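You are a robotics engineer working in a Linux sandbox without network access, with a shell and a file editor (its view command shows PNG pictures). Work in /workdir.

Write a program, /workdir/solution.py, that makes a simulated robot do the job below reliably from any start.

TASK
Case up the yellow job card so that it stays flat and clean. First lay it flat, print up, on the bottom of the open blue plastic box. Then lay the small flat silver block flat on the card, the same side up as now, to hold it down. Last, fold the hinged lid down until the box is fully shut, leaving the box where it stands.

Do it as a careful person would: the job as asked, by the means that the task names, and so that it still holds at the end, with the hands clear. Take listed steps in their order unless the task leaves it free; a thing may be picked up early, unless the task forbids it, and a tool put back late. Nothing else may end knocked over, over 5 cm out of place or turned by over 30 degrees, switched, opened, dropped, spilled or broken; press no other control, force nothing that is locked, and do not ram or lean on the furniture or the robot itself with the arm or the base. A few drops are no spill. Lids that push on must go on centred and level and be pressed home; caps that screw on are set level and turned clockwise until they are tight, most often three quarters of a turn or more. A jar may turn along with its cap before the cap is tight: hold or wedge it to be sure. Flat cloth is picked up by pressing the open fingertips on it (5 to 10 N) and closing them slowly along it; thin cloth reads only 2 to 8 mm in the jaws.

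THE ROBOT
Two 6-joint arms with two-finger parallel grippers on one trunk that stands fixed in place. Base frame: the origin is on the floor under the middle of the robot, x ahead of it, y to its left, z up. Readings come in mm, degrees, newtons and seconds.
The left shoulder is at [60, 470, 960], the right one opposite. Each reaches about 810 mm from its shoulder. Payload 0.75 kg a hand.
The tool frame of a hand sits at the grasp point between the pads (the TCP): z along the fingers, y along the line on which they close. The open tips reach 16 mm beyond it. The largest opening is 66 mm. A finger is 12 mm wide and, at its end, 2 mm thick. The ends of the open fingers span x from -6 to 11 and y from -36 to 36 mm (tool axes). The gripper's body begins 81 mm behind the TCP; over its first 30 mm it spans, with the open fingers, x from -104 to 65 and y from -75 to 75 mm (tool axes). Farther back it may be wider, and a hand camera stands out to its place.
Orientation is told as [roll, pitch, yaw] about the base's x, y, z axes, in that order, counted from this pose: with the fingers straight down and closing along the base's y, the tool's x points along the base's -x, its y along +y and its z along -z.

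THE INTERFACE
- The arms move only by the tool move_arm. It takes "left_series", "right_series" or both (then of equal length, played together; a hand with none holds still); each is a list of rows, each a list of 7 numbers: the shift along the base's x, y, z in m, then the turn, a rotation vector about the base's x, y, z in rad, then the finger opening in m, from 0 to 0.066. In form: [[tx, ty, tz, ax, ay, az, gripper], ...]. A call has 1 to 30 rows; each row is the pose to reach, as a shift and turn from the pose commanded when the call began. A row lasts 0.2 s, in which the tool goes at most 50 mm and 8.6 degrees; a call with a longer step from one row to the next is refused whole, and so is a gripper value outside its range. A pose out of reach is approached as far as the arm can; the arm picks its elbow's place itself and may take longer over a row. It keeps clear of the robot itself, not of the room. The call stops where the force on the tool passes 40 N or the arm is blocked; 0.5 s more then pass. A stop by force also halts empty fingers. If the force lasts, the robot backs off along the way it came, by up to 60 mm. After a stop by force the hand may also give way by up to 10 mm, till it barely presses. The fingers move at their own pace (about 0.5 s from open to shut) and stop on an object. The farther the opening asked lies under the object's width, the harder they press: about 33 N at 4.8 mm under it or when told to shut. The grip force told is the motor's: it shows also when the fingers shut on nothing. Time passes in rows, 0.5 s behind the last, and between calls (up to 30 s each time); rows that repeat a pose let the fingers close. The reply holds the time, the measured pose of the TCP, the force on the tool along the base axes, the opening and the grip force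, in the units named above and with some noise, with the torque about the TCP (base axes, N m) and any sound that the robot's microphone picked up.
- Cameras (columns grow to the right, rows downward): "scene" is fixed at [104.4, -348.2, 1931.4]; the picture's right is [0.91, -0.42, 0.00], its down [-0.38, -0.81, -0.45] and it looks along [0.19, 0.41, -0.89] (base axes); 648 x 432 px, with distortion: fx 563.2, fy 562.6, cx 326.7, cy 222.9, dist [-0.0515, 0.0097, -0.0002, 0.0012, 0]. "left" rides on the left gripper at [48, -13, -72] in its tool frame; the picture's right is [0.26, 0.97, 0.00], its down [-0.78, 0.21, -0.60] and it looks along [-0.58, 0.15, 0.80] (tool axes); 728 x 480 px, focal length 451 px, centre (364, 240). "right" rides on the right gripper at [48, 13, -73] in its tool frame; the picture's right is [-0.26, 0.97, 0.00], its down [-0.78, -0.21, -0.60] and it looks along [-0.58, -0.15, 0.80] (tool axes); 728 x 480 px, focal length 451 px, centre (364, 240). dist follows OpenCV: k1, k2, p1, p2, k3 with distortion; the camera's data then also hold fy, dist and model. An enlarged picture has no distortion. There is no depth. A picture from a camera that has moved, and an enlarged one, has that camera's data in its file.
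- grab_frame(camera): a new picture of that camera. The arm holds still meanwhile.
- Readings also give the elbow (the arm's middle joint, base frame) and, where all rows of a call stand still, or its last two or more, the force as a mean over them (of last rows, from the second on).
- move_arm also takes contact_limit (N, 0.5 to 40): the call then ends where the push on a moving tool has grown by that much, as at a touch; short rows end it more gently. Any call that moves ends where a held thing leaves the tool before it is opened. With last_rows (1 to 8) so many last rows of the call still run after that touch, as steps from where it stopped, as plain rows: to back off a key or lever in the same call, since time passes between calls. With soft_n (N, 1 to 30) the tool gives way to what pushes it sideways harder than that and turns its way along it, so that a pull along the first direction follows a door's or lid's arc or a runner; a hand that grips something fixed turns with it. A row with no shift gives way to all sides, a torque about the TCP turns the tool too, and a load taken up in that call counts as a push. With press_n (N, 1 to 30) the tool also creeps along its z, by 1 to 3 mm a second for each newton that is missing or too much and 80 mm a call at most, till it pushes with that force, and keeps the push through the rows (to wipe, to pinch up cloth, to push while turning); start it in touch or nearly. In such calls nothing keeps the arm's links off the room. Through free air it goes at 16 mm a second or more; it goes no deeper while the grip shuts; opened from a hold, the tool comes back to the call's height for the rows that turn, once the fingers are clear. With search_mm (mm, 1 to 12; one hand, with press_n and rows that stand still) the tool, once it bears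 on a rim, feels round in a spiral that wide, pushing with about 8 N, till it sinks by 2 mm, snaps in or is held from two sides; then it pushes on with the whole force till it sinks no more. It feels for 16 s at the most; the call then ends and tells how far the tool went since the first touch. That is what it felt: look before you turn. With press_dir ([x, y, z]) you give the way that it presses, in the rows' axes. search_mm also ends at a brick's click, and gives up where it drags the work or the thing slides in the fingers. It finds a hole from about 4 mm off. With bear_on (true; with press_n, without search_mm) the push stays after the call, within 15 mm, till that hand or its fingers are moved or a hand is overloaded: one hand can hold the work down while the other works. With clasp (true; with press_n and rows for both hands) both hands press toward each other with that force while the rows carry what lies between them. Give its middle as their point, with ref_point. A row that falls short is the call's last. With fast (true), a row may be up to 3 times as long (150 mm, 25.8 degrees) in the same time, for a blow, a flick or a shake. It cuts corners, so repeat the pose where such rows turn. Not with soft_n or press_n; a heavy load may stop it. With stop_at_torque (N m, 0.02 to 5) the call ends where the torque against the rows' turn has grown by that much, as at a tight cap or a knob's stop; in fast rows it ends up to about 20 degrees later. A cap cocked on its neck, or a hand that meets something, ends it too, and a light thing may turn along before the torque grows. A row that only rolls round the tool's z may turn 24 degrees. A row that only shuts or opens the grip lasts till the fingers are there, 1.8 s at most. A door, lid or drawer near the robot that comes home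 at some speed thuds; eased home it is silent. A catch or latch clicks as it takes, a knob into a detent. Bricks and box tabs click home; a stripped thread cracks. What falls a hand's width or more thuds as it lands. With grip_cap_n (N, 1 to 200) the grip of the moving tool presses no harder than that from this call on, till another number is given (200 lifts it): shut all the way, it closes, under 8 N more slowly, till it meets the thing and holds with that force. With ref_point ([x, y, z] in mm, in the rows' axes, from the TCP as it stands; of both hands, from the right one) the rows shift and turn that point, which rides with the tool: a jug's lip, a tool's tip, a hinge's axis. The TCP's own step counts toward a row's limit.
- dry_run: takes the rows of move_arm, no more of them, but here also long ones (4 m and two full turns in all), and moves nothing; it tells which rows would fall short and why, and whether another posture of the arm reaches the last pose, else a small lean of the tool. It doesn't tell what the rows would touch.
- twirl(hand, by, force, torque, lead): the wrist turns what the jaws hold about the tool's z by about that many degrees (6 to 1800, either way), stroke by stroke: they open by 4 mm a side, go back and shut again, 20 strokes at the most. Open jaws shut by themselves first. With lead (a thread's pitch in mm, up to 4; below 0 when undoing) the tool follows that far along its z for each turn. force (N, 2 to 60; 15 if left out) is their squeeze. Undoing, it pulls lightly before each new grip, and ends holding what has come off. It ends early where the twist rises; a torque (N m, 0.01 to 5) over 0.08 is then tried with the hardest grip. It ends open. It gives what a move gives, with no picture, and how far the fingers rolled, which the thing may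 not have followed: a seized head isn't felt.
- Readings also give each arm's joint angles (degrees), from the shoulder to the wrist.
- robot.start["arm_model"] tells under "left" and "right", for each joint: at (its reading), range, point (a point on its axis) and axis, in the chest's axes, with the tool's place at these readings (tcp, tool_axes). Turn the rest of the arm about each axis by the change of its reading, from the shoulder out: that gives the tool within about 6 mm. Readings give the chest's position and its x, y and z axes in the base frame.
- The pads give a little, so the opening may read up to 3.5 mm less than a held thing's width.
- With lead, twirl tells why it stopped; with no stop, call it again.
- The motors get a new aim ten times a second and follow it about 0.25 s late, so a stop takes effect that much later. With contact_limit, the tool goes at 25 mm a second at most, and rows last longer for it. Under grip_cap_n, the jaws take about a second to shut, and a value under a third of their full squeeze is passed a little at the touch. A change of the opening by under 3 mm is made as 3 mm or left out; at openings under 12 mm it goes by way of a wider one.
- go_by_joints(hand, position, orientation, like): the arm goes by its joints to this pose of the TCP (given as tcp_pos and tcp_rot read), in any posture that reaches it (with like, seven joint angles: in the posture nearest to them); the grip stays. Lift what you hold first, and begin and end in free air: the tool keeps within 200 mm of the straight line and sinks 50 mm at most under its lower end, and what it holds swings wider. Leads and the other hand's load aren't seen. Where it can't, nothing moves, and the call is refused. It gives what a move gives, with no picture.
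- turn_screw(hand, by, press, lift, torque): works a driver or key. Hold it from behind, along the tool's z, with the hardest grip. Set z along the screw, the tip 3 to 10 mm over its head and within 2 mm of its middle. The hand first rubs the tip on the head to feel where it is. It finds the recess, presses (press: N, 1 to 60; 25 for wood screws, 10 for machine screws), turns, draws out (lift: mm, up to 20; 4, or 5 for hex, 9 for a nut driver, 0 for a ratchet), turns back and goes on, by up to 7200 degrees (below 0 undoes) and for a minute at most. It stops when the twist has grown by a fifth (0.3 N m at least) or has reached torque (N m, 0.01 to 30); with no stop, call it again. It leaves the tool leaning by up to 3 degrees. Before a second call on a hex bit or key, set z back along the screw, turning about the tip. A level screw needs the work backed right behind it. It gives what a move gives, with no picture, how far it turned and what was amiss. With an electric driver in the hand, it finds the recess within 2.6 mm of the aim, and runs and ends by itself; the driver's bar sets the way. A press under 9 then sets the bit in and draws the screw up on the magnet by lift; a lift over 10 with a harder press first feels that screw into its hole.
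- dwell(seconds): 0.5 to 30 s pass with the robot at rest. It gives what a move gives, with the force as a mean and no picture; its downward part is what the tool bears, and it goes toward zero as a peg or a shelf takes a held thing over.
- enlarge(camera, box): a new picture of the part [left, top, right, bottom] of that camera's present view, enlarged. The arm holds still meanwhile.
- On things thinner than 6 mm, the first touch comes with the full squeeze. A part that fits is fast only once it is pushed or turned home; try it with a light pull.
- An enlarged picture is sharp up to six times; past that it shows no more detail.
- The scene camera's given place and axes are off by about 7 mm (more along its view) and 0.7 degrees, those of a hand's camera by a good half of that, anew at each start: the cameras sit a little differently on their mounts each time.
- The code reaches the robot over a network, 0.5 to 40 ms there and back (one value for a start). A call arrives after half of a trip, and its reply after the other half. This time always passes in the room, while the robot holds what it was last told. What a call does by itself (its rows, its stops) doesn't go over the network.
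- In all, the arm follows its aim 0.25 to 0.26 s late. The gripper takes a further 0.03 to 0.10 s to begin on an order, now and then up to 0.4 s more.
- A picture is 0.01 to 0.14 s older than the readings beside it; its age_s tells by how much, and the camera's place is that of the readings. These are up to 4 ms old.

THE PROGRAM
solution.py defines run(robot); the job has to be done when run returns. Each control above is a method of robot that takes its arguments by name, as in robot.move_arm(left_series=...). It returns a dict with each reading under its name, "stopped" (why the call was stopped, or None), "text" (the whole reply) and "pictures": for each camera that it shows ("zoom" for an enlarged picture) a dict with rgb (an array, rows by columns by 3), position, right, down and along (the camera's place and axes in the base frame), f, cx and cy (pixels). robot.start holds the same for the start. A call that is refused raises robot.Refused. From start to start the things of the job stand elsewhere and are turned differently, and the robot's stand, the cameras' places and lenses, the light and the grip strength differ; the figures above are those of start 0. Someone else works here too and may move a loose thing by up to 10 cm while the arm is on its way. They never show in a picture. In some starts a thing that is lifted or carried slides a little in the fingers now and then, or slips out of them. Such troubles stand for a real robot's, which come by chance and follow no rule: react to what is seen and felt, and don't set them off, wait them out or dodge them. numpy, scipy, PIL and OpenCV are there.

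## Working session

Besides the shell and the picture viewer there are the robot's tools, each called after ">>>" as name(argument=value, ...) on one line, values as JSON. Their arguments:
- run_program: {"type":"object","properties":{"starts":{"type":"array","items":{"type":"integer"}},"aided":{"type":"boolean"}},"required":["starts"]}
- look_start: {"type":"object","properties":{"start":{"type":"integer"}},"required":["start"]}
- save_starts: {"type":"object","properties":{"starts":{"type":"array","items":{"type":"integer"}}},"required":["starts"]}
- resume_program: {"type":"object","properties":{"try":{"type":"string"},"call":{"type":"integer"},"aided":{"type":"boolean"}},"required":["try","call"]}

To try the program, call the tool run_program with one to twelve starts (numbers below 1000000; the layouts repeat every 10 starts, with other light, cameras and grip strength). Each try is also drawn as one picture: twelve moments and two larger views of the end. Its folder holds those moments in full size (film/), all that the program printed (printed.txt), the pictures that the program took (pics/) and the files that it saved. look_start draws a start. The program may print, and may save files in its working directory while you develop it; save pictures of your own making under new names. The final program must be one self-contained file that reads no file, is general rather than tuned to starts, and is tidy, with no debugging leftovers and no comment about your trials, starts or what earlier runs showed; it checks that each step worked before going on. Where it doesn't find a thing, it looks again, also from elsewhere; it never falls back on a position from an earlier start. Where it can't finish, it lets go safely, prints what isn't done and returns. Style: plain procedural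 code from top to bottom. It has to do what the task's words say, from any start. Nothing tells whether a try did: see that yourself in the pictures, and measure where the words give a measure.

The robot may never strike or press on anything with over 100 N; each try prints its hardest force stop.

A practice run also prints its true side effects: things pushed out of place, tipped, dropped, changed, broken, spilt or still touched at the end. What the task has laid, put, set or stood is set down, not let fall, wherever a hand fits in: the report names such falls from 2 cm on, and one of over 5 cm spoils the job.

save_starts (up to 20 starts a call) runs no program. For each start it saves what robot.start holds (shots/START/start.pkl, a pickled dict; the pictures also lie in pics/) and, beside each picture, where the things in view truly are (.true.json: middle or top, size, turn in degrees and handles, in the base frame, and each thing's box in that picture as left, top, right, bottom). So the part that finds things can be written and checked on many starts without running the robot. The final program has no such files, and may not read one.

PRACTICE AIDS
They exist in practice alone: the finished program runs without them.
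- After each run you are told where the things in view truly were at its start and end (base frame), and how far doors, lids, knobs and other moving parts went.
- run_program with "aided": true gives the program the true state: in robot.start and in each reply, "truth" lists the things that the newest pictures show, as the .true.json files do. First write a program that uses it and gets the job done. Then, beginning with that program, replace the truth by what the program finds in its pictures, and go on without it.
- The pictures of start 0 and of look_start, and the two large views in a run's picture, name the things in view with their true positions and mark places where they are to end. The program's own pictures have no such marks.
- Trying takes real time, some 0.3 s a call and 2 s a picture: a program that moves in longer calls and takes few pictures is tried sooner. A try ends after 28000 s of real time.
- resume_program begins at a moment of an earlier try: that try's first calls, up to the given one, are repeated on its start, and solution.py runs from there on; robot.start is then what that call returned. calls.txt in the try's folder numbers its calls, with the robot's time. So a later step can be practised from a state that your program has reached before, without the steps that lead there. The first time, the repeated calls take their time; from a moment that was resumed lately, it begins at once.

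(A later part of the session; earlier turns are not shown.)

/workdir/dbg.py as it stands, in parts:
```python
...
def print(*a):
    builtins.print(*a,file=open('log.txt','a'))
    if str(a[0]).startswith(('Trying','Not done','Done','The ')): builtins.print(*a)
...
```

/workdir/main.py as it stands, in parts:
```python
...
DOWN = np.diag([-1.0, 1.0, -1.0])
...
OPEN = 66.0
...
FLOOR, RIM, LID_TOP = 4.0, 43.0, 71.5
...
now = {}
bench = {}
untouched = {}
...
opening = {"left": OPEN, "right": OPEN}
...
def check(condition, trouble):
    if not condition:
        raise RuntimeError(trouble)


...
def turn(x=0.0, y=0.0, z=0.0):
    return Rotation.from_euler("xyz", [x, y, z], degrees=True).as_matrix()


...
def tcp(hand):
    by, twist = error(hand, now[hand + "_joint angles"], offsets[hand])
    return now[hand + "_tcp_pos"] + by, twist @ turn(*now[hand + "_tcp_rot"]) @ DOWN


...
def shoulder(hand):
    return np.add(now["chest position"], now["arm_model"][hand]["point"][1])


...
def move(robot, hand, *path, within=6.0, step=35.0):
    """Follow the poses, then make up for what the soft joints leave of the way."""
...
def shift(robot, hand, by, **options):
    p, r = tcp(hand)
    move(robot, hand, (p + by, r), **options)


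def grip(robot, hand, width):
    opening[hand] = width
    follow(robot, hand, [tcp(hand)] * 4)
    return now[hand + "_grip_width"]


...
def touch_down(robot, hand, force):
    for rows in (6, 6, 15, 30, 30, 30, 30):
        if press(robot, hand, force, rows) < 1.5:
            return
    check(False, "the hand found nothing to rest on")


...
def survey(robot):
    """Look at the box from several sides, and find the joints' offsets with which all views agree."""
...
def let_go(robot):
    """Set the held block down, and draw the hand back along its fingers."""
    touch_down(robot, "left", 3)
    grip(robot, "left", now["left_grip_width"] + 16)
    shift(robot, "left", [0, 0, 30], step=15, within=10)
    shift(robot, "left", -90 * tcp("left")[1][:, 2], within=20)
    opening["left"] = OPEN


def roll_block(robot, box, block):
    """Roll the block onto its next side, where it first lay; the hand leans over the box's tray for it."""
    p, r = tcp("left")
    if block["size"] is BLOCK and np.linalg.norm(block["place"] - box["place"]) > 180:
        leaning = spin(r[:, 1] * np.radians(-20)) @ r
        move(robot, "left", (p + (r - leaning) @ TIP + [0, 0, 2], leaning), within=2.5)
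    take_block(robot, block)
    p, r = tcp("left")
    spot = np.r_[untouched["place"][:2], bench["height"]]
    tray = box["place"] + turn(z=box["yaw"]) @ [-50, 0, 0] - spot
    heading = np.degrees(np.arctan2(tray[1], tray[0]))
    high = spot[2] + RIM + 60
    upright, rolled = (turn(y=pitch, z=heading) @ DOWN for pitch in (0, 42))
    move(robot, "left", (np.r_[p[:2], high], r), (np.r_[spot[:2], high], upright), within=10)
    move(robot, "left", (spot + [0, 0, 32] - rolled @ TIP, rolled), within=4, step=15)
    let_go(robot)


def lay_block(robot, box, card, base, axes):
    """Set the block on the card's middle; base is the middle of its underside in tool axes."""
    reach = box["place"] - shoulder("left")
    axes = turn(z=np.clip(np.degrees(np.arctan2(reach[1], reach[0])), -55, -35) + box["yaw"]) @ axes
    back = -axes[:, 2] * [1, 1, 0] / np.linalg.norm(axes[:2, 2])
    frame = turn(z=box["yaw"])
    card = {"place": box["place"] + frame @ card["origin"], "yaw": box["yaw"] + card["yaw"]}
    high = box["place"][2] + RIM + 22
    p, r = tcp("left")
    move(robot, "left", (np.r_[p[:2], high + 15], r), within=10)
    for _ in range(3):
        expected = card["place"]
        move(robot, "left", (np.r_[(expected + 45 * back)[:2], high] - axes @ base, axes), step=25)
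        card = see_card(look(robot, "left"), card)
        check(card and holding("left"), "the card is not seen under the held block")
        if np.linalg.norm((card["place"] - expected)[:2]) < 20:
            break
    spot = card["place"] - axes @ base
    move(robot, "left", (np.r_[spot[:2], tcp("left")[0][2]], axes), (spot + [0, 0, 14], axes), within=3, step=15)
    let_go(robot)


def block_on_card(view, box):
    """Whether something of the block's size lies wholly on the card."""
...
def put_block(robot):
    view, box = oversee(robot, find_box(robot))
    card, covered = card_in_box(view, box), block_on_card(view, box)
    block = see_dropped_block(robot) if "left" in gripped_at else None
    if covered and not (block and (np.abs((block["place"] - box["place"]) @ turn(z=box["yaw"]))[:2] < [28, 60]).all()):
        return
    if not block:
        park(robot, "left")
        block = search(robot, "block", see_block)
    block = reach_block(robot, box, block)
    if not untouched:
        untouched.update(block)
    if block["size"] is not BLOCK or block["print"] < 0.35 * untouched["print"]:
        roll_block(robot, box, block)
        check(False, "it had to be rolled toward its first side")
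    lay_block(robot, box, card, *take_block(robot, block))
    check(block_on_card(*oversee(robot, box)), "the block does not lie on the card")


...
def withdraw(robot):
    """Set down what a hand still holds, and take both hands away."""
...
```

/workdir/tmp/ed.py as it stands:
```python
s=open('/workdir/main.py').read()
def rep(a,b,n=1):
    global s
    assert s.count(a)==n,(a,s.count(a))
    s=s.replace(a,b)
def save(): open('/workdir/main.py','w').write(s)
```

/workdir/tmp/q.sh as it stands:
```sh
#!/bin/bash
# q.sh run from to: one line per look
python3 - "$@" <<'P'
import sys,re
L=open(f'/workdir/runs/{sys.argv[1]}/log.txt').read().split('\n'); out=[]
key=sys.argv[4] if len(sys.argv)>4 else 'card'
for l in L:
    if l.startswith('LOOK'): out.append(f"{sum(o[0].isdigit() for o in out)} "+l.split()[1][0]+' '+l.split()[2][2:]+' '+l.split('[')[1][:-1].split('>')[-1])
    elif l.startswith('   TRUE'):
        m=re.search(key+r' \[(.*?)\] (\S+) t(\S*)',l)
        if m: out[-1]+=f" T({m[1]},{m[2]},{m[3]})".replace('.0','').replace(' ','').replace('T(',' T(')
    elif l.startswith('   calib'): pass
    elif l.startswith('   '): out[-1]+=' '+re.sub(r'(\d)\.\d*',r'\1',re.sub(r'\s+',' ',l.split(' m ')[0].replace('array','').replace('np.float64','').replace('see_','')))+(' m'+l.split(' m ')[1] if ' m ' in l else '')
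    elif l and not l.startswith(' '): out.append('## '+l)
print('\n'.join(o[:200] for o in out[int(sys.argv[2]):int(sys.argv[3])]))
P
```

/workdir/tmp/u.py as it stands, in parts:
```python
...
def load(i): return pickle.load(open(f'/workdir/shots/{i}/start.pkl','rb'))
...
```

```bash
cd /workdir && grep -n "LOOK\|see_block\|TRUE\|Trying\|Done\|stopped\|short" runs/028_start65/log.txt | sed -e 's/| x lid.*//' | cut -c1-200 | tail -110
```

```text
5:LOOK scene t=141.2 [survey>survey>find_box>search]
6:   TRUE  card [457.0, 37.0, 905.0] -92.0 t0 | block [397.0, 186.0, 917.0] 94.0 t90 
9:LOOK left t=144.2 [survey>survey]
11:   TRUE  card [457.0, 37.0, 905.0] -92.0 t0 | block [397.0, 186.0, 917.0] 94.0 t90 
14:LOOK left t=146.2 [survey>survey]
15:   TRUE  card [457.0, 37.0, 905.0] -92.0 t0 | block [397.0, 186.0, 917.0] 94.0 t90 
18:LOOK left t=148.8 [survey>survey]
19:   TRUE  card [457.0, 37.0, 905.0] -92.0 t0 | block [397.0, 186.0, 917.0] 94.0 t90 
24:LOOK right t=156.7 [survey>survey]
26:   TRUE  card [457.0, 37.0, 905.0] -92.0 t0 | block [397.0, 186.0, 917.0] 94.0 t90 
29:LOOK right t=158.6 [survey>survey]
31:   TRUE  card [457.0, 37.0, 905.0] -92.0 t0 | block [397.0, 186.0, 917.0] 94.0 t90 
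34:LOOK right t=161.2 [survey>survey]
35:   TRUE  card [457.0, 37.0, 905.0] -92.0 t0 | block [397.0, 186.0, 917.0] 94.0 t90 
39:LOOK scene t=166.7 [survey>survey>find_box>search]
40:   TRUE  card [457.0, 37.0, 905.0] -92.0 t0 | block [397.0, 186.0, 917.0] 94.0 t90 
43:LOOK scene t=166.7 [put_block>find_box>search]
44:   TRUE  card [457.0, 37.0, 905.0] -92.0 t0 | block [397.0, 186.0, 917.0] 94.0 t90 
47:LOOK left t=170.6 [put_block>oversee>observe]
48:   TRUE  card [457.0, 37.0, 905.0] -92.0 t0 | block [397.0, 186.0, 917.0] 94.0 t90 
54:LOOK left t=174.8 [put_block>see_dropped_block]
55:   TRUE  card [457.0, 37.0, 905.0] -92.0 t0 | block [397.0, 186.0, 917.0] 94.0 t90 
56:   see_block [396.4 192.2 945.7] yaw -86.7 lean [-1.1  0.2] m 0.75  h35 print 0.04
58:LOOK left t=176.7 [put_block>reach_block]
59:   TRUE  card [457.0, 37.0, 905.0] -92.0 t0 | block [397.0, 186.0, 917.0] 94.0 t90 
60:   see_block [402.3 186.2 938.1] yaw -86.7 lean [ 0.3 -0. ] m 0.84  h35 print 0.03
63:LOOK left t=179.4 [put_block>reach_block]
64:   TRUE  card [457.0, 37.0, 905.0] -92.0 t0 | block [397.0, 186.0, 917.0] 94.0 t90 
65:   see_block [400.8 183.5 935.7] yaw -86.1 lean [ 0.4 -0.7] m 0.89  h35 print 0.04
69:LOOK left t=182.3 [put_block>reach_block]
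70:   TRUE  card [457.0, 37.0, 905.0] -92.0 t0 | block [397.0, 186.0, 917.0] 94.0 t90 
71:   see_block [400.7 183.9 936. ] yaw -85.2 lean [ 0.1 -1.1] m 0.89  h35 print 0.03
82: l t=197.0 [put_block>roll_block>let_go] [ 404.6  179.9 1029.2] err [-14.9  25.2   1.7] 2.4 F 27 w 40.0  left hand out of reach, approached as far as the arm can: row 3 (row 3: joint 5 at its end (
83:Trying to: it had to be rolled toward its first side
84: l t=198.2 [withdraw>park] [ 403.1  180.8 1028.4] err [ -1.5   0.9 -91.8] 0.8 F 17 w 66.1  left hand out of reach, approached as far as the arm can: row 1 (row 1: joint 5 at its end (1 is at the sh
85: l t=199.0 [withdraw>park] [ 401.6  182.7 1029. ] err [ 17.6 -22.9 -72.2] 1.3 F 29 w 66.1  left hand out of reach, approached as far as the arm can: row 1 (row 1: joint 5 at its end (1 is at the sh
86: l t=199.7 [withdraw>park] [ 397.9  188.  1038.4] err [ 13.9 -17.6 -62.9] 1.2 F 31 w 66.1  left hand out of reach, approached as far as the arm can: row 1 (row 1: joint 5 at its end (1 is at the sh
87: l t=200.4 [withdraw>park] [ 396.5  191.4 1047.1] err [ 12.4 -14.2 -54.2] 1.0 F 29 w 66.1  left hand out of reach, approached as far as the arm can: row 1 (row 1: joint 5 at its end (1 is at the sh
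91:LOOK scene t=205.6 [put_block>find_box>search]
92:   TRUE  card [457.0, 36.0, 905.0] -92.0 t0 | block [420.0, 238.0, 904.0] 81.0 t180 
95:LOOK left t=208.8 [put_block>oversee>observe]
96:   TRUE  card [457.0, 36.0, 905.0] -92.0 t0 | block [420.0, 238.0, 904.0] 81.0 t180 
102:LOOK left t=213.0 [put_block>see_dropped_block]
103:   TRUE  card [457.0, 36.0, 905.0] -92.0 t0 | block [420.0, 238.0, 904.0] 81.0 t180 
104:   see_block [418.6 243.1 917.2] yaw -9.2 lean [ 0.1 -1.1] m 0.83  h9 print 0.04
106:LOOK left t=215.0 [put_block>reach_block]
107:   TRUE  card [457.0, 36.0, 905.0] -92.0 t0 | block [420.0, 238.0, 904.0] 81.0 t180 
108:   see_block [413.4 236.7 914.7] yaw -8.5 lean [-0.  -2.2] m 0.84  h9 print 0.00
110:LOOK left t=216.8 [put_block>reach_block]
111:   TRUE  card [457.0, 36.0, 905.0] -92.0 t0 | block [420.0, 238.0, 904.0] 81.0 t180 
112:   see_block [420.3 236.2 911.7] yaw -9.0 lean [-0.7 -2.1] m 0.87  h9 print 0.02
116:LOOK left t=219.8 [put_block>reach_block]
117:   TRUE  card [457.0, 36.0, 905.0] -92.0 t0 | block [420.0, 238.0, 904.0] 81.0 t180 
118:   see_block [421.5 235.8 912. ] yaw -8.7 lean [-0.2 -2. ] m 0.82  h9 print 0.06
123: l t=226.8 [put_block>roll_block] [ 415.   233.5 1005.9] err [-5.   3.5  1.8] 81.5 F 2 w 0.0  stopped in row 4 (left hand): the held thing left the tool; the commanded pose is now the measured one
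124:Trying to: stopped in row 4 (left hand): the held thing left the tool; the commanded pose is now the measured one
129:LOOK scene t=231.5 [put_block>find_box>search]
132:LOOK left t=234.9 [put_block>oversee>observe]
138:LOOK left t=239.1 [put_block>see_dropped_block]
139:   see_block [408.6 257.4 917.3] yaw -0.3 lean [ 1.2 -2.4] m 0.80  h9 print 0.03
141:LOOK left t=241.3 [put_block>reach_block]
142:   see_block [406.7 253.7 914. ] yaw -0.8 lean [-0.3 -2.5] m 0.84  h9 print 0.00
144:LOOK left t=243.1 [put_block>reach_block]
145:   see_block [414.7 253.5 910.8] yaw -1.2 lean [-0.2 -2.2] m 0.88  h9 print 0.01
148:LOOK left t=245.4 [put_block>reach_block]
149:   see_block [416.7 253.8 911.5] yaw -1.2 lean [-0.5 -2.4] m 0.87  h9 print 0.04
162: l t=265.7 [put_block>roll_block>let_go] [ 404.3  177.7 1033.9] err [-14.   23.    5.8] 2.6 F 28 w 49.9  left hand out of reach, approached as far as the arm can: row 3 (row 3: joint 5 at its end 
163:Trying to: it had to be rolled toward its first side
164: l t=266.9 [withdraw>park] [ 402.4  179.3 1028.6] err [ -1.9   1.6 -91.6] 1.5 F 29 w 66.1  left hand out of reach, approached as far as the arm can: row 1 (row 1: joint 5 at its end (1 is at the s
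165: l t=267.6 [withdraw>park] [ 400.3  182.8 1036.6] err [ 16.5 -20.7 -64.6] 1.3 F 30 w 66.1  left hand out of reach, approached as far as the arm can: row 1 (row 1: joint 5 at its end (1 is at the s
166: l t=268.3 [withdraw>park] [ 397.2  186.5 1046.7] err [ 13.4 -17.  -54.5] 0.7 F 26 w 66.1  left hand out of reach, approached as far as the arm can: row 1 (row 1: joint 5 at its end (1 is at the s
167: l t=269.1 [withdraw>park] [ 394.2  191.2 1055.2] err [ 10.4 -12.3 -45.9] 0.7 F 30 w 66.1  left hand out of reach, approached as far as the arm can: row 1 (row 1: joint 5 at its end (1 is at the s
171:LOOK scene t=274.3 [put_block>find_box>search]
172:   TRUE  card [457.0, 36.0, 905.0] -92.0 t0 | block [417.0, 215.0, 904.0] 6.0 t0 
175:LOOK left t=277.5 [put_block>oversee>observe]
176:   TRUE  card [457.0, 36.0, 905.0] -92.0 t0 | block [417.0, 215.0, 904.0] 6.0 t0 
182:LOOK left t=281.8 [put_block>see_dropped_block]
183:   TRUE  card [457.0, 36.0, 905.0] -92.0 t0 | block [417.0, 215.0, 904.0] 6.0 t0 
184:   see_block [417.8 218.6 915.4] yaw -84.7 lean [ 0.2 -0.6] m 0.84  h9 print 0.16
186:LOOK left t=284.2 [put_block>reach_block]
187:   TRUE  card [457.0, 36.0, 905.0] -92.0 t0 | block [417.0, 215.0, 904.0] 6.0 t0 
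188:   see_block [413.  211.8 917.8] yaw -83.9 lean [-0.4 -0.7] m 0.91  h9 print 0.08
190:LOOK left t=286.0 [put_block>reach_block]
191:   TRUE  card [457.0, 36.0, 905.0] -92.0 t0 | block [417.0, 215.0, 904.0] 6.0 t0 
192:   see_block [418.2 211.7 912.4] yaw -84.0 lean [-0.4 -1. ] m 0.91  h9 print 0.11
194:LOOK left t=287.8 [put_block>reach_block]
195:   TRUE  card [457.0, 36.0, 905.0] -92.0 t0 | block [417.0, 215.0, 904.0] 6.0 t0 
196:   see_block [419.2 212.3 911.5] yaw -84.7 lean [-0.7 -1.3] m 0.90  h9 print 0.19
203:LOOK left t=295.2 [put_block>lay_block]
204:   TRUE  card [457.0, 36.0, 905.0] -92.0 t0 | block [428.0, 62.0, 972.0] -48.0 t1 
215:LOOK left t=310.7 [put_block>oversee>observe]
216:   TRUE  card [457.0, 36.0, 905.0] -92.0 t0 | block [457.0, 33.0, 911.0] -48.0 t0 
220:Done
```

View /workdir/runs/028_start65/film.png

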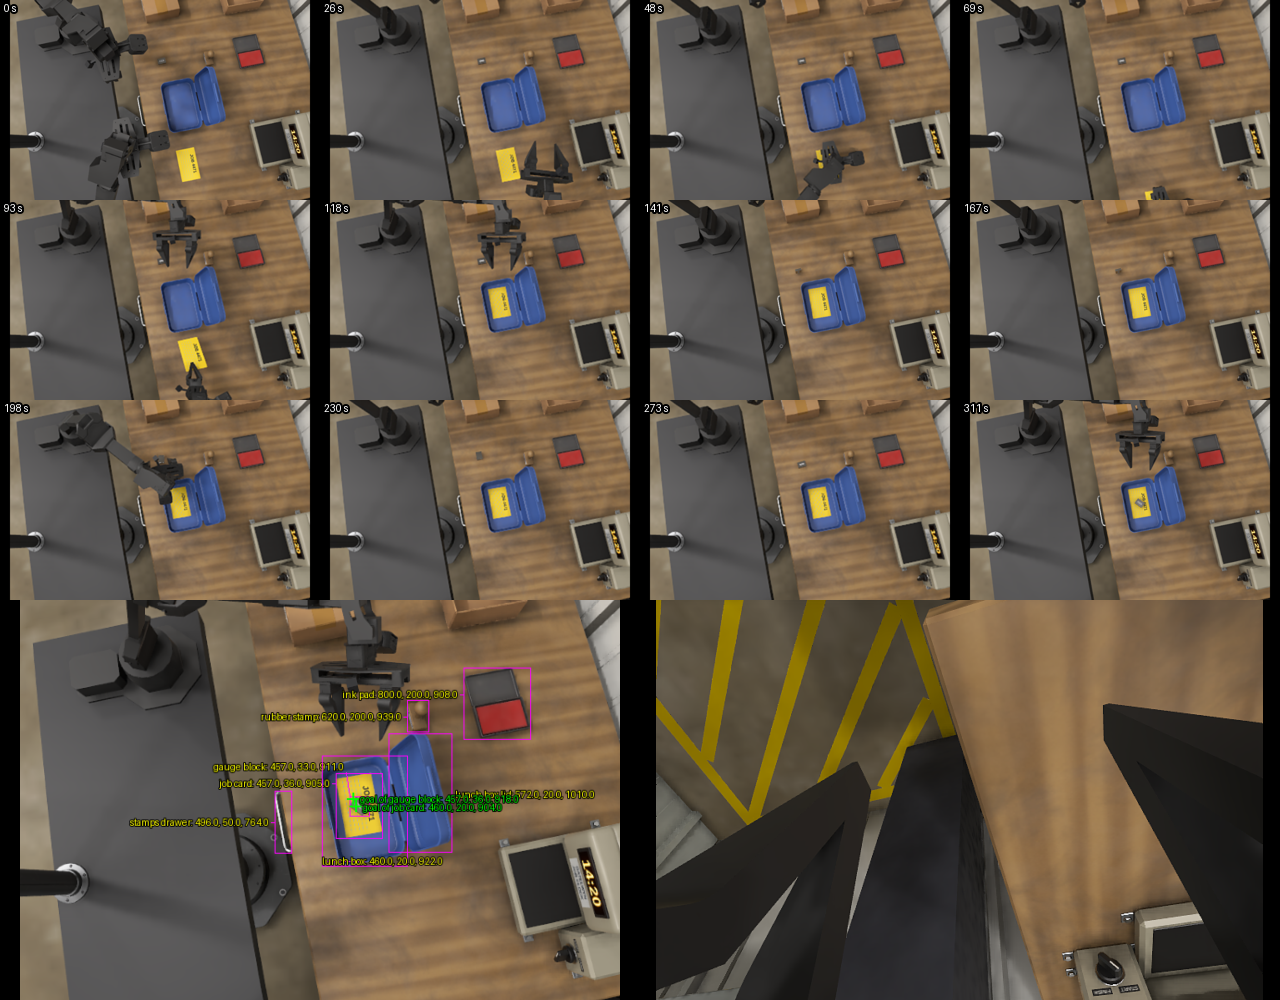

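```bash
cd /workdir && sed -n '72,90p;119,124p;150,170p' runs/028_start65/log.txt | cut -c1-330; grep roll_block runs/028_start65/fr.txt | cut -c1-130; python3 -c "
import pickle;s=pickle.load(open('shots/0/start.pkl','rb'));print(s['arm_model']['left']['range'])"
```

```text
 l t=183.9 [put_block>roll_block>take_block>grip] [401.  185.7 945. ] err [0.4 0.  0.1] 0.4 F 14 w 24.1 
 l t=184.9 [put_block>roll_block>take_block] [399.  187.4 952.6] err [ -2.    1.6 -17.4] 1.8 F 9 w 24.1 
 l t=185.8 [put_block>roll_block>take_block] [402.1 185.4 967.2] err [ 1.  -0.4 -2.8] 0.4 F 9 w 24.1 
 l t=187.5 [put_block>roll_block] [ 421.   230.4 1021.4] err [ 1.   0.4 17.2] 2.1 F 17 w 24.1 
 l t=188.2 [put_block>roll_block] [ 420.9  229.8 1009.3] err [ 0.9 -0.2  5.2] 0.7 F 6 w 24.1 
 l t=190.2 [put_block>roll_block] [419.2 218.3 939.5] err [-0.4  1.5 -3.3] 0.8 F 21 w 24.1 
 l t=191.9 [put_block>roll_block>let_go>touch_down>press] [419.9 217.6 938.3] err [ 0.7 -0.7 -1.2] 0.8 F 6 w 24.1 3
 l t=193.8 [put_block>roll_block>let_go>grip] [419.8 217.6 938.3] err [-0.1  0.   0. ] 0.0 F 2 w 40.0 
 l t=195.0 [put_block>roll_block>let_go] [418.  218.3 952.5] err [ -1.8   0.7 -15.8] 1.8 F 12 w 40.0 
 l t=195.9 [put_block>roll_block>let_go] [420.3 215.9 961.5] err [ 0.5 -1.8 -6.9] 1.0 F 8 w 40.0 
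 l t=197.0 [put_block>roll_block>let_go] [ 404.6  179.9 1029.2] err [-14.9  25.2   1.7] 2.4 F 27 w 40.0  left hand out of reach, approached as far as the arm can: row 3 (row 3: joint 5 at its end (1 is at the shoulder); short by 6.0 mm and 0.0 degrees)
Trying to: it had to be rolled toward its first side
 l t=198.2 [withdraw>park] [ 403.1  180.8 1028.4] err [ -1.5   0.9 -91.8] 0.8 F 17 w 66.1  left hand out of reach, approached as far as the arm can: row 1 (row 1: joint 5 at its end (1 is at the shoulder); short by 18.0 mm and 0.0 degrees)
 l t=199.0 [withdraw>park] [ 401.6  182.7 1029. ] err [ 17.6 -22.9 -72.2] 1.3 F 29 w 66.1  left hand out of reach, approached as far as the arm can: row 1 (row 1: joint 5 at its end (1 is at the shoulder); short by 19.0 mm and 0.0 degrees)
 l t=199.7 [withdraw>park] [ 397.9  188.  1038.4] err [ 13.9 -17.6 -62.9] 1.2 F 31 w 66.1  left hand out of reach, approached as far as the arm can: row 1 (row 1: joint 5 at its end (1 is at the shoulder); short by 17.0 mm and 0.0 degrees)
 l t=200.4 [withdraw>park] [ 396.5  191.4 1047.1] err [ 12.4 -14.2 -54.2] 1.0 F 29 w 66.1  left hand out of reach, approached as far as the arm can: row 1 (row 1: joint 5 at its end (1 is at the shoulder); short by 23.0 mm and 0.0 degrees)
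 l t=204.2 [withdraw>park] [ 299.5  414.4 1163.1] err [-0.4  4.4 12.9] 2.3 F 15 w 66.1 
 r t=204.9 [withdraw>park] [ 299.4 -413.8 1167.9] err [0. 0. 0.] 0.0 F 16 w 66.1 
 r t=205.6 [withdraw>park] [ 300.4 -411.4 1150.8] err [ 0.5 -1.4  0.6] 0.5 F 15 w 66.1 
 l t=221.3 [put_block>roll_block] [411.4 236.4 920.6] err [-0.9 -1.2 -0.3] 0.4 F 11 w 58.9 
 l t=223.2 [put_block>roll_block>take_block>grip] [412.2 236.6 920.8] err [0.8 0.3 0.2] 0.6 F 3 w 33.9 
 l t=224.1 [put_block>roll_block>take_block] [409.4 239.1 928.8] err [ -2.7   2.4 -17. ] 2.5 F 10 w 33.9 
 l t=225.0 [put_block>roll_block>take_block] [413.5 236.6 946.3] err [ 1.3 -0.1  0.5] 0.6 F 9 w 33.9 
 l t=226.8 [put_block>roll_block] [ 415.   233.5 1005.9] err [-5.   3.5  1.8] 81.5 F 2 w 0.0  stopped in row 4 (left hand): the held thing left the tool; the commanded pose is now the measured one
Trying to: stopped in row 4 (left hand): the held thing left the tool; the commanded pose is now the measured one
 l t=246.9 [put_block>roll_block] [406.4 252.2 920.9] err [-1.7 -0.9 -0.1] 0.4 F 11 w 58.6 
 l t=248.4 [put_block>roll_block>take_block>grip] [406.5 251.5 920.8] err [ 0.1 -0.7 -0.1] 0.3 F 8 w 33.9 
 l t=249.3 [put_block>roll_block>take_block] [403.3 256.  927.7] err [ -3.2   4.5 -18.1] 2.4 F 11 w 33.9 
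 l t=250.3 [put_block>roll_block>take_block] [407.3 252.4 946.2] err [0.8 0.9 0.4] 0.2 F 11 w 33.9 
 l t=254.4 [put_block>roll_block] [ 422.   230.  1016.8] err [ 2.   0.  12.6] 3.1 F 18 w 33.9 
 l t=255.1 [put_block>roll_block] [ 421.2  228.5 1002.9] err [ 1.2 -1.5 -1.2] 0.6 F 9 w 33.9 
 l t=257.1 [put_block>roll_block] [418.4 217.5 944.1] err [-1.2  0.7  1.3] 1.2 F 21 w 33.9 
 l t=258.8 [put_block>roll_block>let_go>touch_down>press] [420.2 216.1 938.9] err [ 1.8 -1.4 -5.2] 0.7 F 10 w 33.9 3
 l t=260.5 [put_block>roll_block>let_go>touch_down>press] [420.2 216.1 938.8] err [ 0.  -0.  -0.1] 0.0 F 9 w 33.9 3
 l t=262.5 [put_block>roll_block>let_go>grip] [420.2 216.  938.9] err [ 0.  -0.1  0.1] 0.0 F 1 w 49.9 
 l t=263.6 [put_block>roll_block>let_go] [419.2 217.  953.4] err [ -1.1   1.  -15.5] 1.7 F 10 w 49.9 
 l t=264.5 [put_block>roll_block>let_go] [420.2 215.5 961.8] err [-0.  -0.4 -7.1] 1.3 F 8 w 49.9 
 l t=265.7 [put_block>roll_block>let_go] [ 404.3  177.7 1033.9] err [-14.   23.    5.8] 2.6 F 28 w 49.9  left hand out of reach, approached as far as the arm can: row 3 (row 3: joint 5 at its end (1 is at the shoulder); short by 4.0 mm and 0.0 degrees)
Trying to: it had to be rolled toward its first side
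 l t=266.9 [withdraw>park] [ 402.4  179.3 1028.6] err [ -1.9   1.6 -91.6] 1.5 F 29 w 66.1  left hand out of reach, approached as far as the arm can: row 1 (row 1: joint 5 at its end (1 is at the shoulder); short by 13.0 mm and 0.0 degrees)
 l t=267.6 [withdraw>park] [ 400.3  182.8 1036.6] err [ 16.5 -20.7 -64.6] 1.3 F 30 w 66.1  left hand out of reach, approached as far as the arm can: row 1 (row 1: joint 5 at its end (1 is at the shoulder); short by 17.0 mm and 0.0 degrees)
 l t=268.3 [withdraw>park] [ 397.2  186.5 1046.7] err [ 13.4 -17.  -54.5] 0.7 F 26 w 66.1  left hand out of reach, approached as far as the arm can: row 1 (row 1: joint 5 at its end (1 is at the shoulder); short by 23.0 mm and 0.0 degrees)
 l t=269.1 [withdraw>park] [ 394.2  191.2 1055.2] err [ 10.4 -12.3 -45.9] 0.7 F 30 w 66.1  left hand out of reach, approached as far as the arm can: row 1 (row 1: joint 5 at its end (1 is at the shoulder); short by 20.0 mm and 0.0 degrees)
 l t=272.8 [withdraw>park] [ 300.2  410.6 1165.3] err [ 0.3  0.6 15.1] 2.3 F 15 w 66.1 
 r t=273.5 [withdraw>park] [ 300.2 -410.4 1150. ] err [0. 0. 0.] 0.0 F 3 w 66.1 
 r t=274.3 [withdraw>park] [ 299.1 -410.1 1150.4] err [-0.8 -0.1  0.2] 0.3 F 16 w 66.1 
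['left', 'put_block>roll_block>take_block>grip', [31.8, 11.5, 0.0, 100.9, 22.1, 57.3, -65.3], [7.2, -4.2, 10.9], [0.36, 0.33, -0.1
['left', 'put_block>roll_block>take_block', [31.8, 11.4, 0.0, 99.1, 21.1, 60.7, -63.5], [-0.4, -0.5, -8.7], [-0.23, -0.31, 0.16]]
['left', 'put_block>roll_block>take_block', [31.8, 10.5, 0.0, 97.7, 20.9, 61.6, -63.3], [2.4, -1.6, -9.0], [-0.28, -0.33, 0.16]]
['left', 'put_block>roll_block', [33.3, 13.3, 0.0, 80.3, 1.0, 85.3, -59.7], [-13.0, 9.9, -6.2], [-0.31, -0.3, 0.0]]
['left', 'put_block>roll_block', [33.7, 14.5, 0.0, 80.9, 0.2, 85.0, -59.2], [1.3, 0.4, 6.0], [0.17, 0.44, 0.02]]
['left', 'put_block>roll_block', [47.2, 38.5, 0.0, 65.3, -28.6, 107.8, -46.8], [-13.6, 15.6, -0.8], [-0.72, -0.05, -0.19]]
['left', 'put_block>roll_block>let_go>touch_down>press', [47.2, 38.7, 0.0, 65.2, -28.8, 107.6, -46.1], [-1.1, 2.9, 5.6], [-0.41, 0
['left', 'put_block>roll_block>let_go>grip', [47.2, 38.7, 0.0, 65.2, -28.8, 107.6, -46.1], [0.6, 1.9, -0.6], [-0.3, -0.12, -0.14]]
['left', 'put_block>roll_block>let_go', [47.4, 38.7, 0.0, 63.0, -29.3, 111.0, -48.2], [-6.6, 7.7, -6.0], [-0.42, -0.16, -0.16]]
['left', 'put_block>roll_block>let_go', [47.4, 38.6, 0.0, 61.1, -29.8, 112.1, -48.5], [-0.3, 2.1, -7.5], [-0.41, -0.16, -0.2]]
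['left', 'put_block>roll_block>let_go', [51.3, 40.9, 0.0, 43.3, -31.8, 125.1, -52.8], [-16.0, 20.9, -7.8], [-0.35, -0.15, -0.24]]
['left', 'put_block>roll_block', [44.0, 2.3, 0.0, 126.7, -57.4, 27.4, 81.6], [-0.8, -4.6, 9.5], [-0.01, 0.25, 0.06]]
['left', 'put_block>roll_block>take_block>grip', [43.9, 2.3, 0.0, 127.0, -58.8, 26.8, 82.6], [1.6, -1.5, 2.4], [-0.07, -0.1, 0.08]
['left', 'put_block>roll_block>take_block', [43.8, 1.1, 0.0, 125.5, -50.7, 29.6, 73.2], [1.3, -0.8, -10.1], [-0.27, -0.13, -0.33]]
['left', 'put_block>roll_block>take_block', [43.9, -0.5, 0.0, 124.5, -50.3, 30.2, 73.5], [2.0, -0.9, -8.3], [-0.23, 0.04, -0.13]]
['left', 'put_block>roll_block', [41.2, -5.7, 0.0, 116.1, -26.8, 38.1, 38.8], [0.7, 0.7, -1.2], [-0.16, 0.0, -0.04]]
['left', 'put_block>roll_block', [45.4, 1.9, 0.0, 127.5, -59.3, 33.3, 89.8], [-1.1, -4.6, 9.6], [-0.02, 0.19, 0.08]]
['left', 'put_block>roll_block>take_block>grip', [45.3, 1.8, 0.0, 127.6, -59.4, 32.9, 89.8], [-0.4, -3.6, 7.0], [-0.02, 0.03, 0.09
['left', 'put_block>roll_block>take_block', [45.1, 0.6, 0.0, 126.5, -53.3, 35.5, 82.6], [0.9, -0.8, -11.3], [-0.3, -0.11, -0.33]]
['left', 'put_block>roll_block>take_block', [45.1, -1.2, 0.0, 125.3, -52.6, 36.0, 81.6], [1.6, -0.2, -10.9], [-0.27, -0.08, -0.33]
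['left', 'put_block>roll_block', [32.4, 15.4, 0.0, 78.1, 2.9, 88.0, -58.7], [-13.0, 10.2, -6.3], [-0.3, -0.29, 0.05]]
['left', 'put_block>roll_block', [33.8, 15.6, 0.0, 80.5, 0.3, 85.3, -59.0], [6.6, -3.6, 5.1], [0.19, 0.46, 0.0]]
['left', 'put_block>roll_block', [47.4, 37.4, 0.0, 66.0, -28.7, 107.1, -47.3], [-13.7, 15.3, -2.5], [-0.4, -0.13, -0.2]]
['left', 'put_block>roll_block>let_go>touch_down>press', [47.5, 38.2, 0.0, 65.8, -28.9, 106.7, -46.4], [2.6, -1.4, 9.8], [-0.58, 0
['left', 'put_block>roll_block>let_go>touch_down>press', [47.5, 38.2, 0.0, 65.8, -28.9, 106.6, -46.4], [3.1, -3.0, 7.4], [-0.62, 0
['left', 'put_block>roll_block>let_go>grip', [47.5, 38.2, 0.0, 65.8, -28.9, 106.6, -46.4], [-0.7, 0.4, 0.3], [-0.57, -0.07, -0.11]
['left', 'put_block>roll_block>let_go', [47.5, 38.1, 0.0, 63.5, -29.6, 110.0, -48.7], [-4.5, 6.6, -5.9], [-0.43, -0.17, -0.2]]
['left', 'put_block>roll_block>let_go', [47.6, 38.1, 0.0, 61.9, -29.9, 111.3, -49.1], [1.7, 0.6, -7.5], [-0.41, -0.2, -0.2]]
['left', 'put_block>roll_block>let_go', [51.5, 41.1, 0.0, 42.0, -32.2, 125.7, -53.6], [-15.7, 22.0, -7.1], [-0.35, -0.13, -0.22]]
[[-175.0, 175.0], [-104.0, 70.0], [0.0, 0.0], [2.0, 178.0], [-175.0, 175.0], [-105.0, 126.0], [-175.0, 175.0]]
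```

```bash
cd /workdir && python3 - <<'E'
exec(open('tmp/ed.py').read())
rep('''    """Set the held block down, and draw the hand back along its fingers."""
    touch_down(robot, "left", 3)
    grip(robot, "left", now["left_grip_width"] + 16)
    shift(robot, "left", [0, 0, 30], step=15, within=10)
    shift(robot, "left", -90 * tcp("left")[1][:, 2], within=20)
    opening["left"] = OPEN
''','''    """Set the held block down, and lift the fingers off it."""
    touch_down(robot, "left", 3)
    grip(robot, "left", now["left_grip_width"] + 16)
    shift(robot, "left", [0, 0, 30], step=15, within=10)
''')
rep('''within=4, step=15)
    let_go(robot)
''','''within=4, step=15)
    let_go(robot)
    move(robot, "left", (np.r_[spot[:2], high], upright), within=20)
''')
rep('''within=3, step=15)
    let_go(robot)
''','''within=3, step=15)
    let_go(robot)
    shift(robot, "left", -90 * axes[:, 2], within=20)
    opening["left"] = OPEN
''')
rep('0.35 * untouched["print"]','0.5 * untouched["print"]')
save()
E
grep -n "273.5" runs/028_start65/calls.txt
cat > e11.py <<'E'

drops=[(0,10,25),(-15,50,20),(10,70,0),(-35,20,-30),(0,100,0)]
_lay=lay_block
def lay_block(robot, box, card, base, axes):
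    global pending
    if pending:
        x,y,t=pending; pending=None
        p,r=tcp("left"); high=box["place"][2]+RIM+35
        move(robot,"left",(np.r_[p[:2],high],r),within=10)
        move(robot,"left",(np.r_[(box["place"]+[x,y,0])[:2],high],turn(y=-22+t,z=-45)@DOWN),within=5)
        grip(robot,"left",45)
        check(False,f"INJECTED drop {x,y,t}")
    _lay(robot, box, card, base, axes)
def run(robot):
    global pending
    now.update(robot.start)
    bench.update(height=shoulder("left")[2] - 50, doubt=200.0)
    withdraw(robot)
    survey(robot)
    for pending in drops:
        for _ in range(6):
            try:
                put_block(robot); print("Done"); break
            except (RuntimeError, robot.Refused) as trouble:
                print(f"Trying to: {trouble}")
                withdraw(robot)
        else: return
E
cat main.py dbg.py e11.py > solution.py
```

```text
224:224 273.5 s move_arm
```

>>> resume_program(try="028_start65", call=224, aided=true)

```text
start 65: the program ran to its end; ended at 595 s after 275 calls; force stops 0; side effects: gauge block tipped; picture: runs/029_start65/film.png
truly, at the start (base frame, mm): job card middle [440.0, -220.0, 901.0], turned -90.0 degrees; lunch box top [460.0, 20.0, 904.0], turned -90.0 degrees; gauge block middle [420.0, 230.0, 904.0], turned 0.0 degrees; lunch box lid middle [572.0, 20.0, 1010.0], turned to 105.0 degrees (shut 0.0, open 105.0); lunch box middle [460.0, 20.0, 921.0], turned -90.0 degrees
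truly, at the end (base frame, mm): job card middle [457.0, 37.0, 905.0], turned -92.0 degrees; lunch box top [460.0, 20.0, 904.0], turned -90.0 degrees; gauge block middle [356.0, 196.0, 912.0], turned -21.0 degrees; lunch box lid middle [572.0, 20.0, 1010.0], turned to 105.0 degrees (shut 0.0, open 105.0); parts carton middle [460.0, 520.0, 935.0], turned -88.0 degrees; rubber stamp middle [620.0, 200.0, 939.0], turned -90.0 degrees
truly, parts that move: lunch box lid turns from 0 (shut) to 105 (open) degrees: 105 at the start, 105 to 105 on the way, 105 at the end; stamps drawer slides from 0 (shut) to 368 (open) mm: 0 at the start, 0 to 0 on the way, 0 at the end; job clock mode dial turns from 0 (shut) to 70 (open) degrees: -0 at the start, -0 to -0 on the way, -0 at the end
Trying to: the block is not to be seen
Trying to: the block is not to be seen
Trying to: the block is not to be seen
Trying to: the block is not to be seen
Trying to: the block is not to be seen
Trying to: the block is not to be seen
```

```bash
cd /workdir && head -5 runs/029_start65/calls.txt; sed -n 220,228p runs/029_start65/calls.txt; tmp/q.sh 029_start65 0 16 block 2>&1 | cut -c1-220; grep -n "TRUE" runs/029_start65/log.txt | head -3 | cut -c1-200; grep -n "heard\|stopped" runs/029_start65/log.txt | head
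```

```text
1 1.3 s move_arm
2 3.4 s move_arm
3 4.2 s move_arm
4 6.5 s move_arm
5 6.5 s grab_frame
220 266.6 s move_arm
221 267.3 s move_arm
222 268.0 s move_arm
223 271.8 s move_arm
224 272.5 s move_arm
225 273.2 s move_arm
226 275.8 s move_arm
227 276.5 s move_arm
228 277.2 s move_arm
0 s 277.2 search T(356,196,912,-21,90)  box [466 11 906] yaw -0 lean [-0 -0] m0.91 105.0
1 l 280.1 survey T(356,196,912,-21,90)  box [461 17 899] yaw -0 lean [-0 0] m0.59 105.0
2 l 282.0 survey T(356,196,912,-21,90)  box [459 20 899] yaw -0 lean [-0 -0] m0.64 105.0
3 l 284.4 survey T(356,196,912,-21,90)  box [460 17 898 ] yaw -0 lean [-0 0 ] m0.59 105.0
4 r 292.5 survey T(356,196,912,-21,90)  box [463 15 899] yaw -0 lean [0 2] m0.59 105.0
5 r 294.7 survey T(356,196,912,-21,90)  box [463 18 904] yaw -0 lean [0 2] m0.64 105.0
6 r 297.3 survey T(356,196,912,-21,90)  box [466 18 900] yaw 0 lean [1 3 ] m0.59 105.0
7 s 303.0 search T(356,196,912,-21,90)  box [465 10 905] yaw -0 lean [-0 -0] m0.92 105.0
## offsets {'left': array([ 0.1, -0. , -0.4, -0.5, -0.5,  0.9]), 'right': array([ 0.1, -0.1,  0. , -1. , -0.7, -1.9])} {'height': np.float64(901.7786004260328), 'doubt': 40.0}
8 s 303.0 search T(356,196,912,-21,90)  box [465 10 905] yaw -0 lean [-0 -0] m0.92 105.0
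9 l 307.0 observe T(356,196,912,-21,90)  box [462 16 901] yaw 0 lean [ 0 -0] m0.60 105.0  card_in origin [-2 15 5] rpy [ 0 -0 -1] m0.95  card_in origin [-2 15 5] rpy [ 0 -0 -1] m0.95  block_on_card Fa
10 s 310.8 search T(356,196,912,-21,90)  block None
11 l 312.8 search T(356,196,912,-21,90)  block None
12 r 317.4 search T(356,196,912,-21,90)  block None
13 l 322.4 search T(356,196,912,-21,90)  block None
14 r 327.6 search T(356,196,912,-21,90)  block None
6:   TRUE  card [457.0, 37.0, 905.0] -92.0 t0 | block [356.0, 196.0, 912.0] -21.0 t90 | x lid [572.0, 20.0, 1010.0] 105.0 t
11:   TRUE  card [457.0, 37.0, 905.0] -92.0 t0 | block [356.0, 196.0, 912.0] -21.0 t90 | x lid [572.0, 20.0, 1010.0] 105.0 t | h box [460.0, 20.0, 922.0] -90.0 t0
15:   TRUE  card [457.0, 37.0, 905.0] -92.0 t0 | block [356.0, 196.0, 912.0] -21.0 t90 | x lid [572.0, 20.0, 1010.0] 105.0 t | h box [460.0, 20.0, 922.0] -90.0 t0
```

View /workdir/runs/029_start65/film.png

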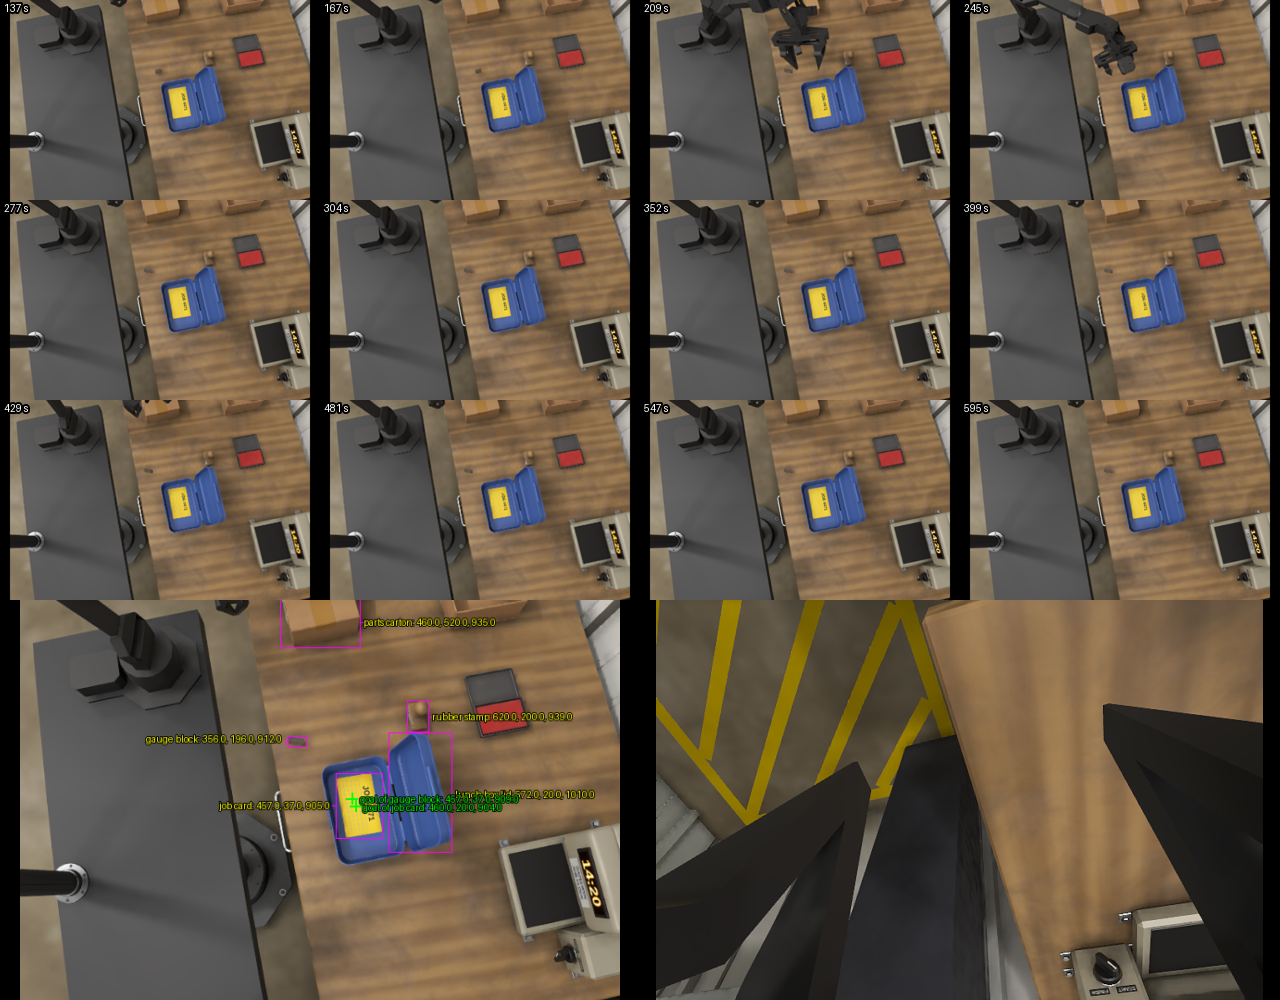

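```bash
cd /workdir && sed -i 's/^    survey(robot)$/    survey(robot); untouched.update(place=np.array([420,230,909.]),print=0.2); gripped_at["left"]=np.array([400.,210,1000])/' e11.py && cat main.py dbg.py e11.py > solution.py && tail -14 solution.py
```

```text
def run(robot):
    global pending
    now.update(robot.start)
    bench.update(height=shoulder("left")[2] - 50, doubt=200.0)
    withdraw(robot)
    survey(robot); untouched.update(place=np.array([420,230,909.]),print=0.2); gripped_at["left"]=np.array([400.,210,1000])
    for pending in drops:
        for _ in range(6):
            try:
                put_block(robot); print("Done"); break
            except (RuntimeError, robot.Refused) as trouble:
                print(f"Trying to: {trouble}")
                withdraw(robot)
        else: return
```

>>> resume_program(try="028_start65", call=224, aided=true)

```text
start 65: the program ran to its end; ended at 604 s after 275 calls; force stops 0; side effects: none; picture: runs/030_start65/film.png
truly, at the start (base frame, mm): job card middle [440.0, -220.0, 901.0], turned -90.0 degrees; lunch box top [460.0, 20.0, 904.0], turned -90.0 degrees; gauge block middle [420.0, 230.0, 904.0], turned 0.0 degrees; lunch box lid middle [572.0, 20.0, 1010.0], turned to 105.0 degrees (shut 0.0, open 105.0); lunch box middle [460.0, 20.0, 921.0], turned -90.0 degrees
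truly, at the end (base frame, mm): job card middle [448.0, 45.0, 905.0], turned -90.0 degrees; lunch box top [459.0, 21.0, 904.0], turned -90.0 degrees; gauge block middle [456.0, 42.0, 911.0], turned 133.0 degrees; lunch box lid middle [571.0, 21.0, 1010.0], turned to 105.0 degrees (shut 0.0, open 105.0); parts carton middle [460.0, 520.0, 935.0], turned -88.0 degrees; rubber stamp middle [620.0, 200.0, 939.0], turned -90.0 degrees
truly, parts that move: lunch box lid turns from 0 (shut) to 105 (open) degrees: 105 at the start, 105 to 105 on the way, 105 at the end; stamps drawer slides from 0 (shut) to 368 (open) mm: 0 at the start, 0 to 0 on the way, 0 at the end; job clock mode dial turns from 0 (shut) to 70 (open) degrees: -0 at the start, -0 to -0 on the way, -0 at the end
Trying to: it had to be rolled toward its first side
Trying to: it had to be rolled toward its first side
Trying to: it had to be rolled toward its first side
Trying to: stopped in row 2 (left hand): the held thing left the tool; the commanded pose is now the measured one
Done
Trying to: the left camera lost sight of the block
Trying to: the left camera lost sight of the block
Trying to: the left camera lost sight of the block
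Trying to: the left camera lost sight of the block
Trying to: the left camera lost sight of the block
Trying to: the left camera lost sight of the block
```

```bash
cd /workdir && tmp/q.sh 030_start65 9 52 block 2>&1 | sed -e 's/box \[.*105.0//' -e 's/card_in origin[^m]*m0...//g' | cut -c1-150; grep -n "heard\|stopped\|short" runs/030_start65/log.txt | cut -c1-220 | head
```

```text
8 s 302.9 search T(356,196,912,-21,90)  
9 l 307.0 observe T(356,196,912,-21,90)        block_on_card 
10 l 311.4 see_dropped_block T(356,196,912,-21,90)  block [359 200 929] yaw 68 lean [-0 0] m0.79  h25 print 0.02
11 l 314.0 reach_block T(356,196,912,-21,90)  block [363 203 925] yaw 68 lean [-1 0] m0.81  h25 print 0.06
12 l 316.6 reach_block T(356,196,912,-21,90)  block [361 197 925] yaw 68 lean [-1 0] m0.87  h25 print 0.08
13 l 318.1 reach_block T(356,196,912,-21,90)  block [359 194 925] yaw 68 lean [-0 0] m0.86  h25 print 0.14
## Trying to: it had to be rolled toward its first side
14 s 341.8 search T(420,225,904,-1,180)  
15 l 345.0 observe T(420,225,904,-1,180)        block_on_card F
16 l 349.3 see_dropped_block T(420,225,904,-1,180)  block [420 233 918] yaw 87 lean [-0 0] m0.83  h9 print 0.05
17 l 351.5 reach_block T(420,225,904,-1,180)  block [415 225 919] yaw 89 lean [-0 -0] m0.88  h9 print 0.01
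18 l 353.3 reach_block T(420,225,904,-1,180)  block [419 222 914 ] yaw 89 lean [-0 -0] m0.91  h9 print 0.02
19 l 357.1 reach_block T(420,225,904,-1,180)  block [420 223 912] yaw 88 lean [-0 -1] m0.87  h9 print 0.07
## Trying to: it had to be rolled toward its first side
20 s 384.6 search T(418,227,917,-94,90)  
21 l 387.9 observe T(418,227,917,-94,90)        block_on_card F
22 l 392.2 see_dropped_block T(418,227,917,-94,90)  block [415 238 948] yaw 84 lean [-1 0] m0.73  h35 print 0.03
23 l 394.3 reach_block T(418,227,917,-94,90)  block [423 221 930] yaw 85 lean [ 0 -0] m0.80  h35 print 0.01
24 l 396.3 reach_block T(418,227,917,-94,90)  block [421 224 933] yaw 86 lean [ 0 -0] m0.90  h35 print 0.02
25 l 398.5 reach_block T(418,227,917,-94,90)  block [421 226 935] yaw 86 lean [-0 -0] m0.90  h35 print 0.02
## Trying to: it had to be rolled toward its first side
26 s 422.5 search T(421,234,904,118,0)  
27 l 425.7 observe T(421,234,904,118,0)        block_on_card Fa
28 l 430.2 see_dropped_block T(421,234,904,118,0)  block [419 239 919] yaw 28 lean [ 0 -0] m0.84  h9 print 0.10
29 l 431.4 reach_block T(421,234,904,118,0)  block [422 239 909] yaw 27 lean [-1 -1] m0.89  h9 print 0.31
30 l 433.4 reach_block T(421,234,904,118,0)  block [424 234 908] yaw 28 lean [-0 -1] m0.91  h9 print 0.32
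31 l 437.1 reach_block T(421,234,904,118,0)  block [424 233 910] yaw 28 lean [-0 -1] m0.91  h9 print 0.27
## Trying to: stopped in row 2 (left hand): the held thing left the tool; the commanded pose is now the measured one
32 s 447.9 search T(419,235,904,133,0)  
33 l 451.1 observe T(419,235,904,133,0)        block_on_card Fa
34 l 455.5 see_dropped_block T(419,235,904,133,0)  block [417 245 915] yaw 42 lean [-0 -0] m0.88  h9 print 0.15
35 l 456.3 reach_block T(419,235,904,133,0)  block [419 242 914] yaw 43 lean [-1 -0] m0.89  h9 print 0.14
36 l 458.8 reach_block T(419,235,904,133,0)  block [421 237 912] yaw 42 lean [-1 -0] m0.91  h9 print 0.11
37 l 462.5 reach_block T(419,235,904,133,0)  block [421 235 912] yaw 43 lean [-0 -0] m0.91  h9 print 0.15
38 l 469.6 lay_block T(429,66,970,132,0)  card [460 35 905 ] yaw -1 lean [ 0 -0] m0.52 
39 l 486.4 observe T(463,33,911,132,0)      block_on_card True
## Done
40 s 486.4 search T(463,33,911,132,0)  
41 l 487.6 observe T(463,33,911,132,0)        block_on_card Tru
42 l 492.0 see_dropped_block T(463,33,911,132,0)  block [473 26 905] yaw 42 lean [-0 -0] m0.88  h9 print 0.33
43 l 493.9 reach_block T(463,33,911,132,0)  block [469 30 911] yaw 42 lean [-0 -0] m0.85  h9 print 0.30
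44 l 495.6 reach_block T(463,33,911,132,0)  block [466 31 914] yaw 42 lean [-0 -0] m0.86  h9 print 0.29
45 l 499.1 reach_block T(464,32,911,132,0)  block None
212: l t=442.2 [put_block>lay_block] [425.1 233.3 979.9] err [ 1.3 -0.6  0.4] 0.4 F 2 w 0.0  stopped in row 2 (left hand): the held thing left the tool; the commanded pose is now the measured one
213:Trying to: stopped in row 2 (left hand): the held thing left the tool; the commanded pose is now the measured one
```

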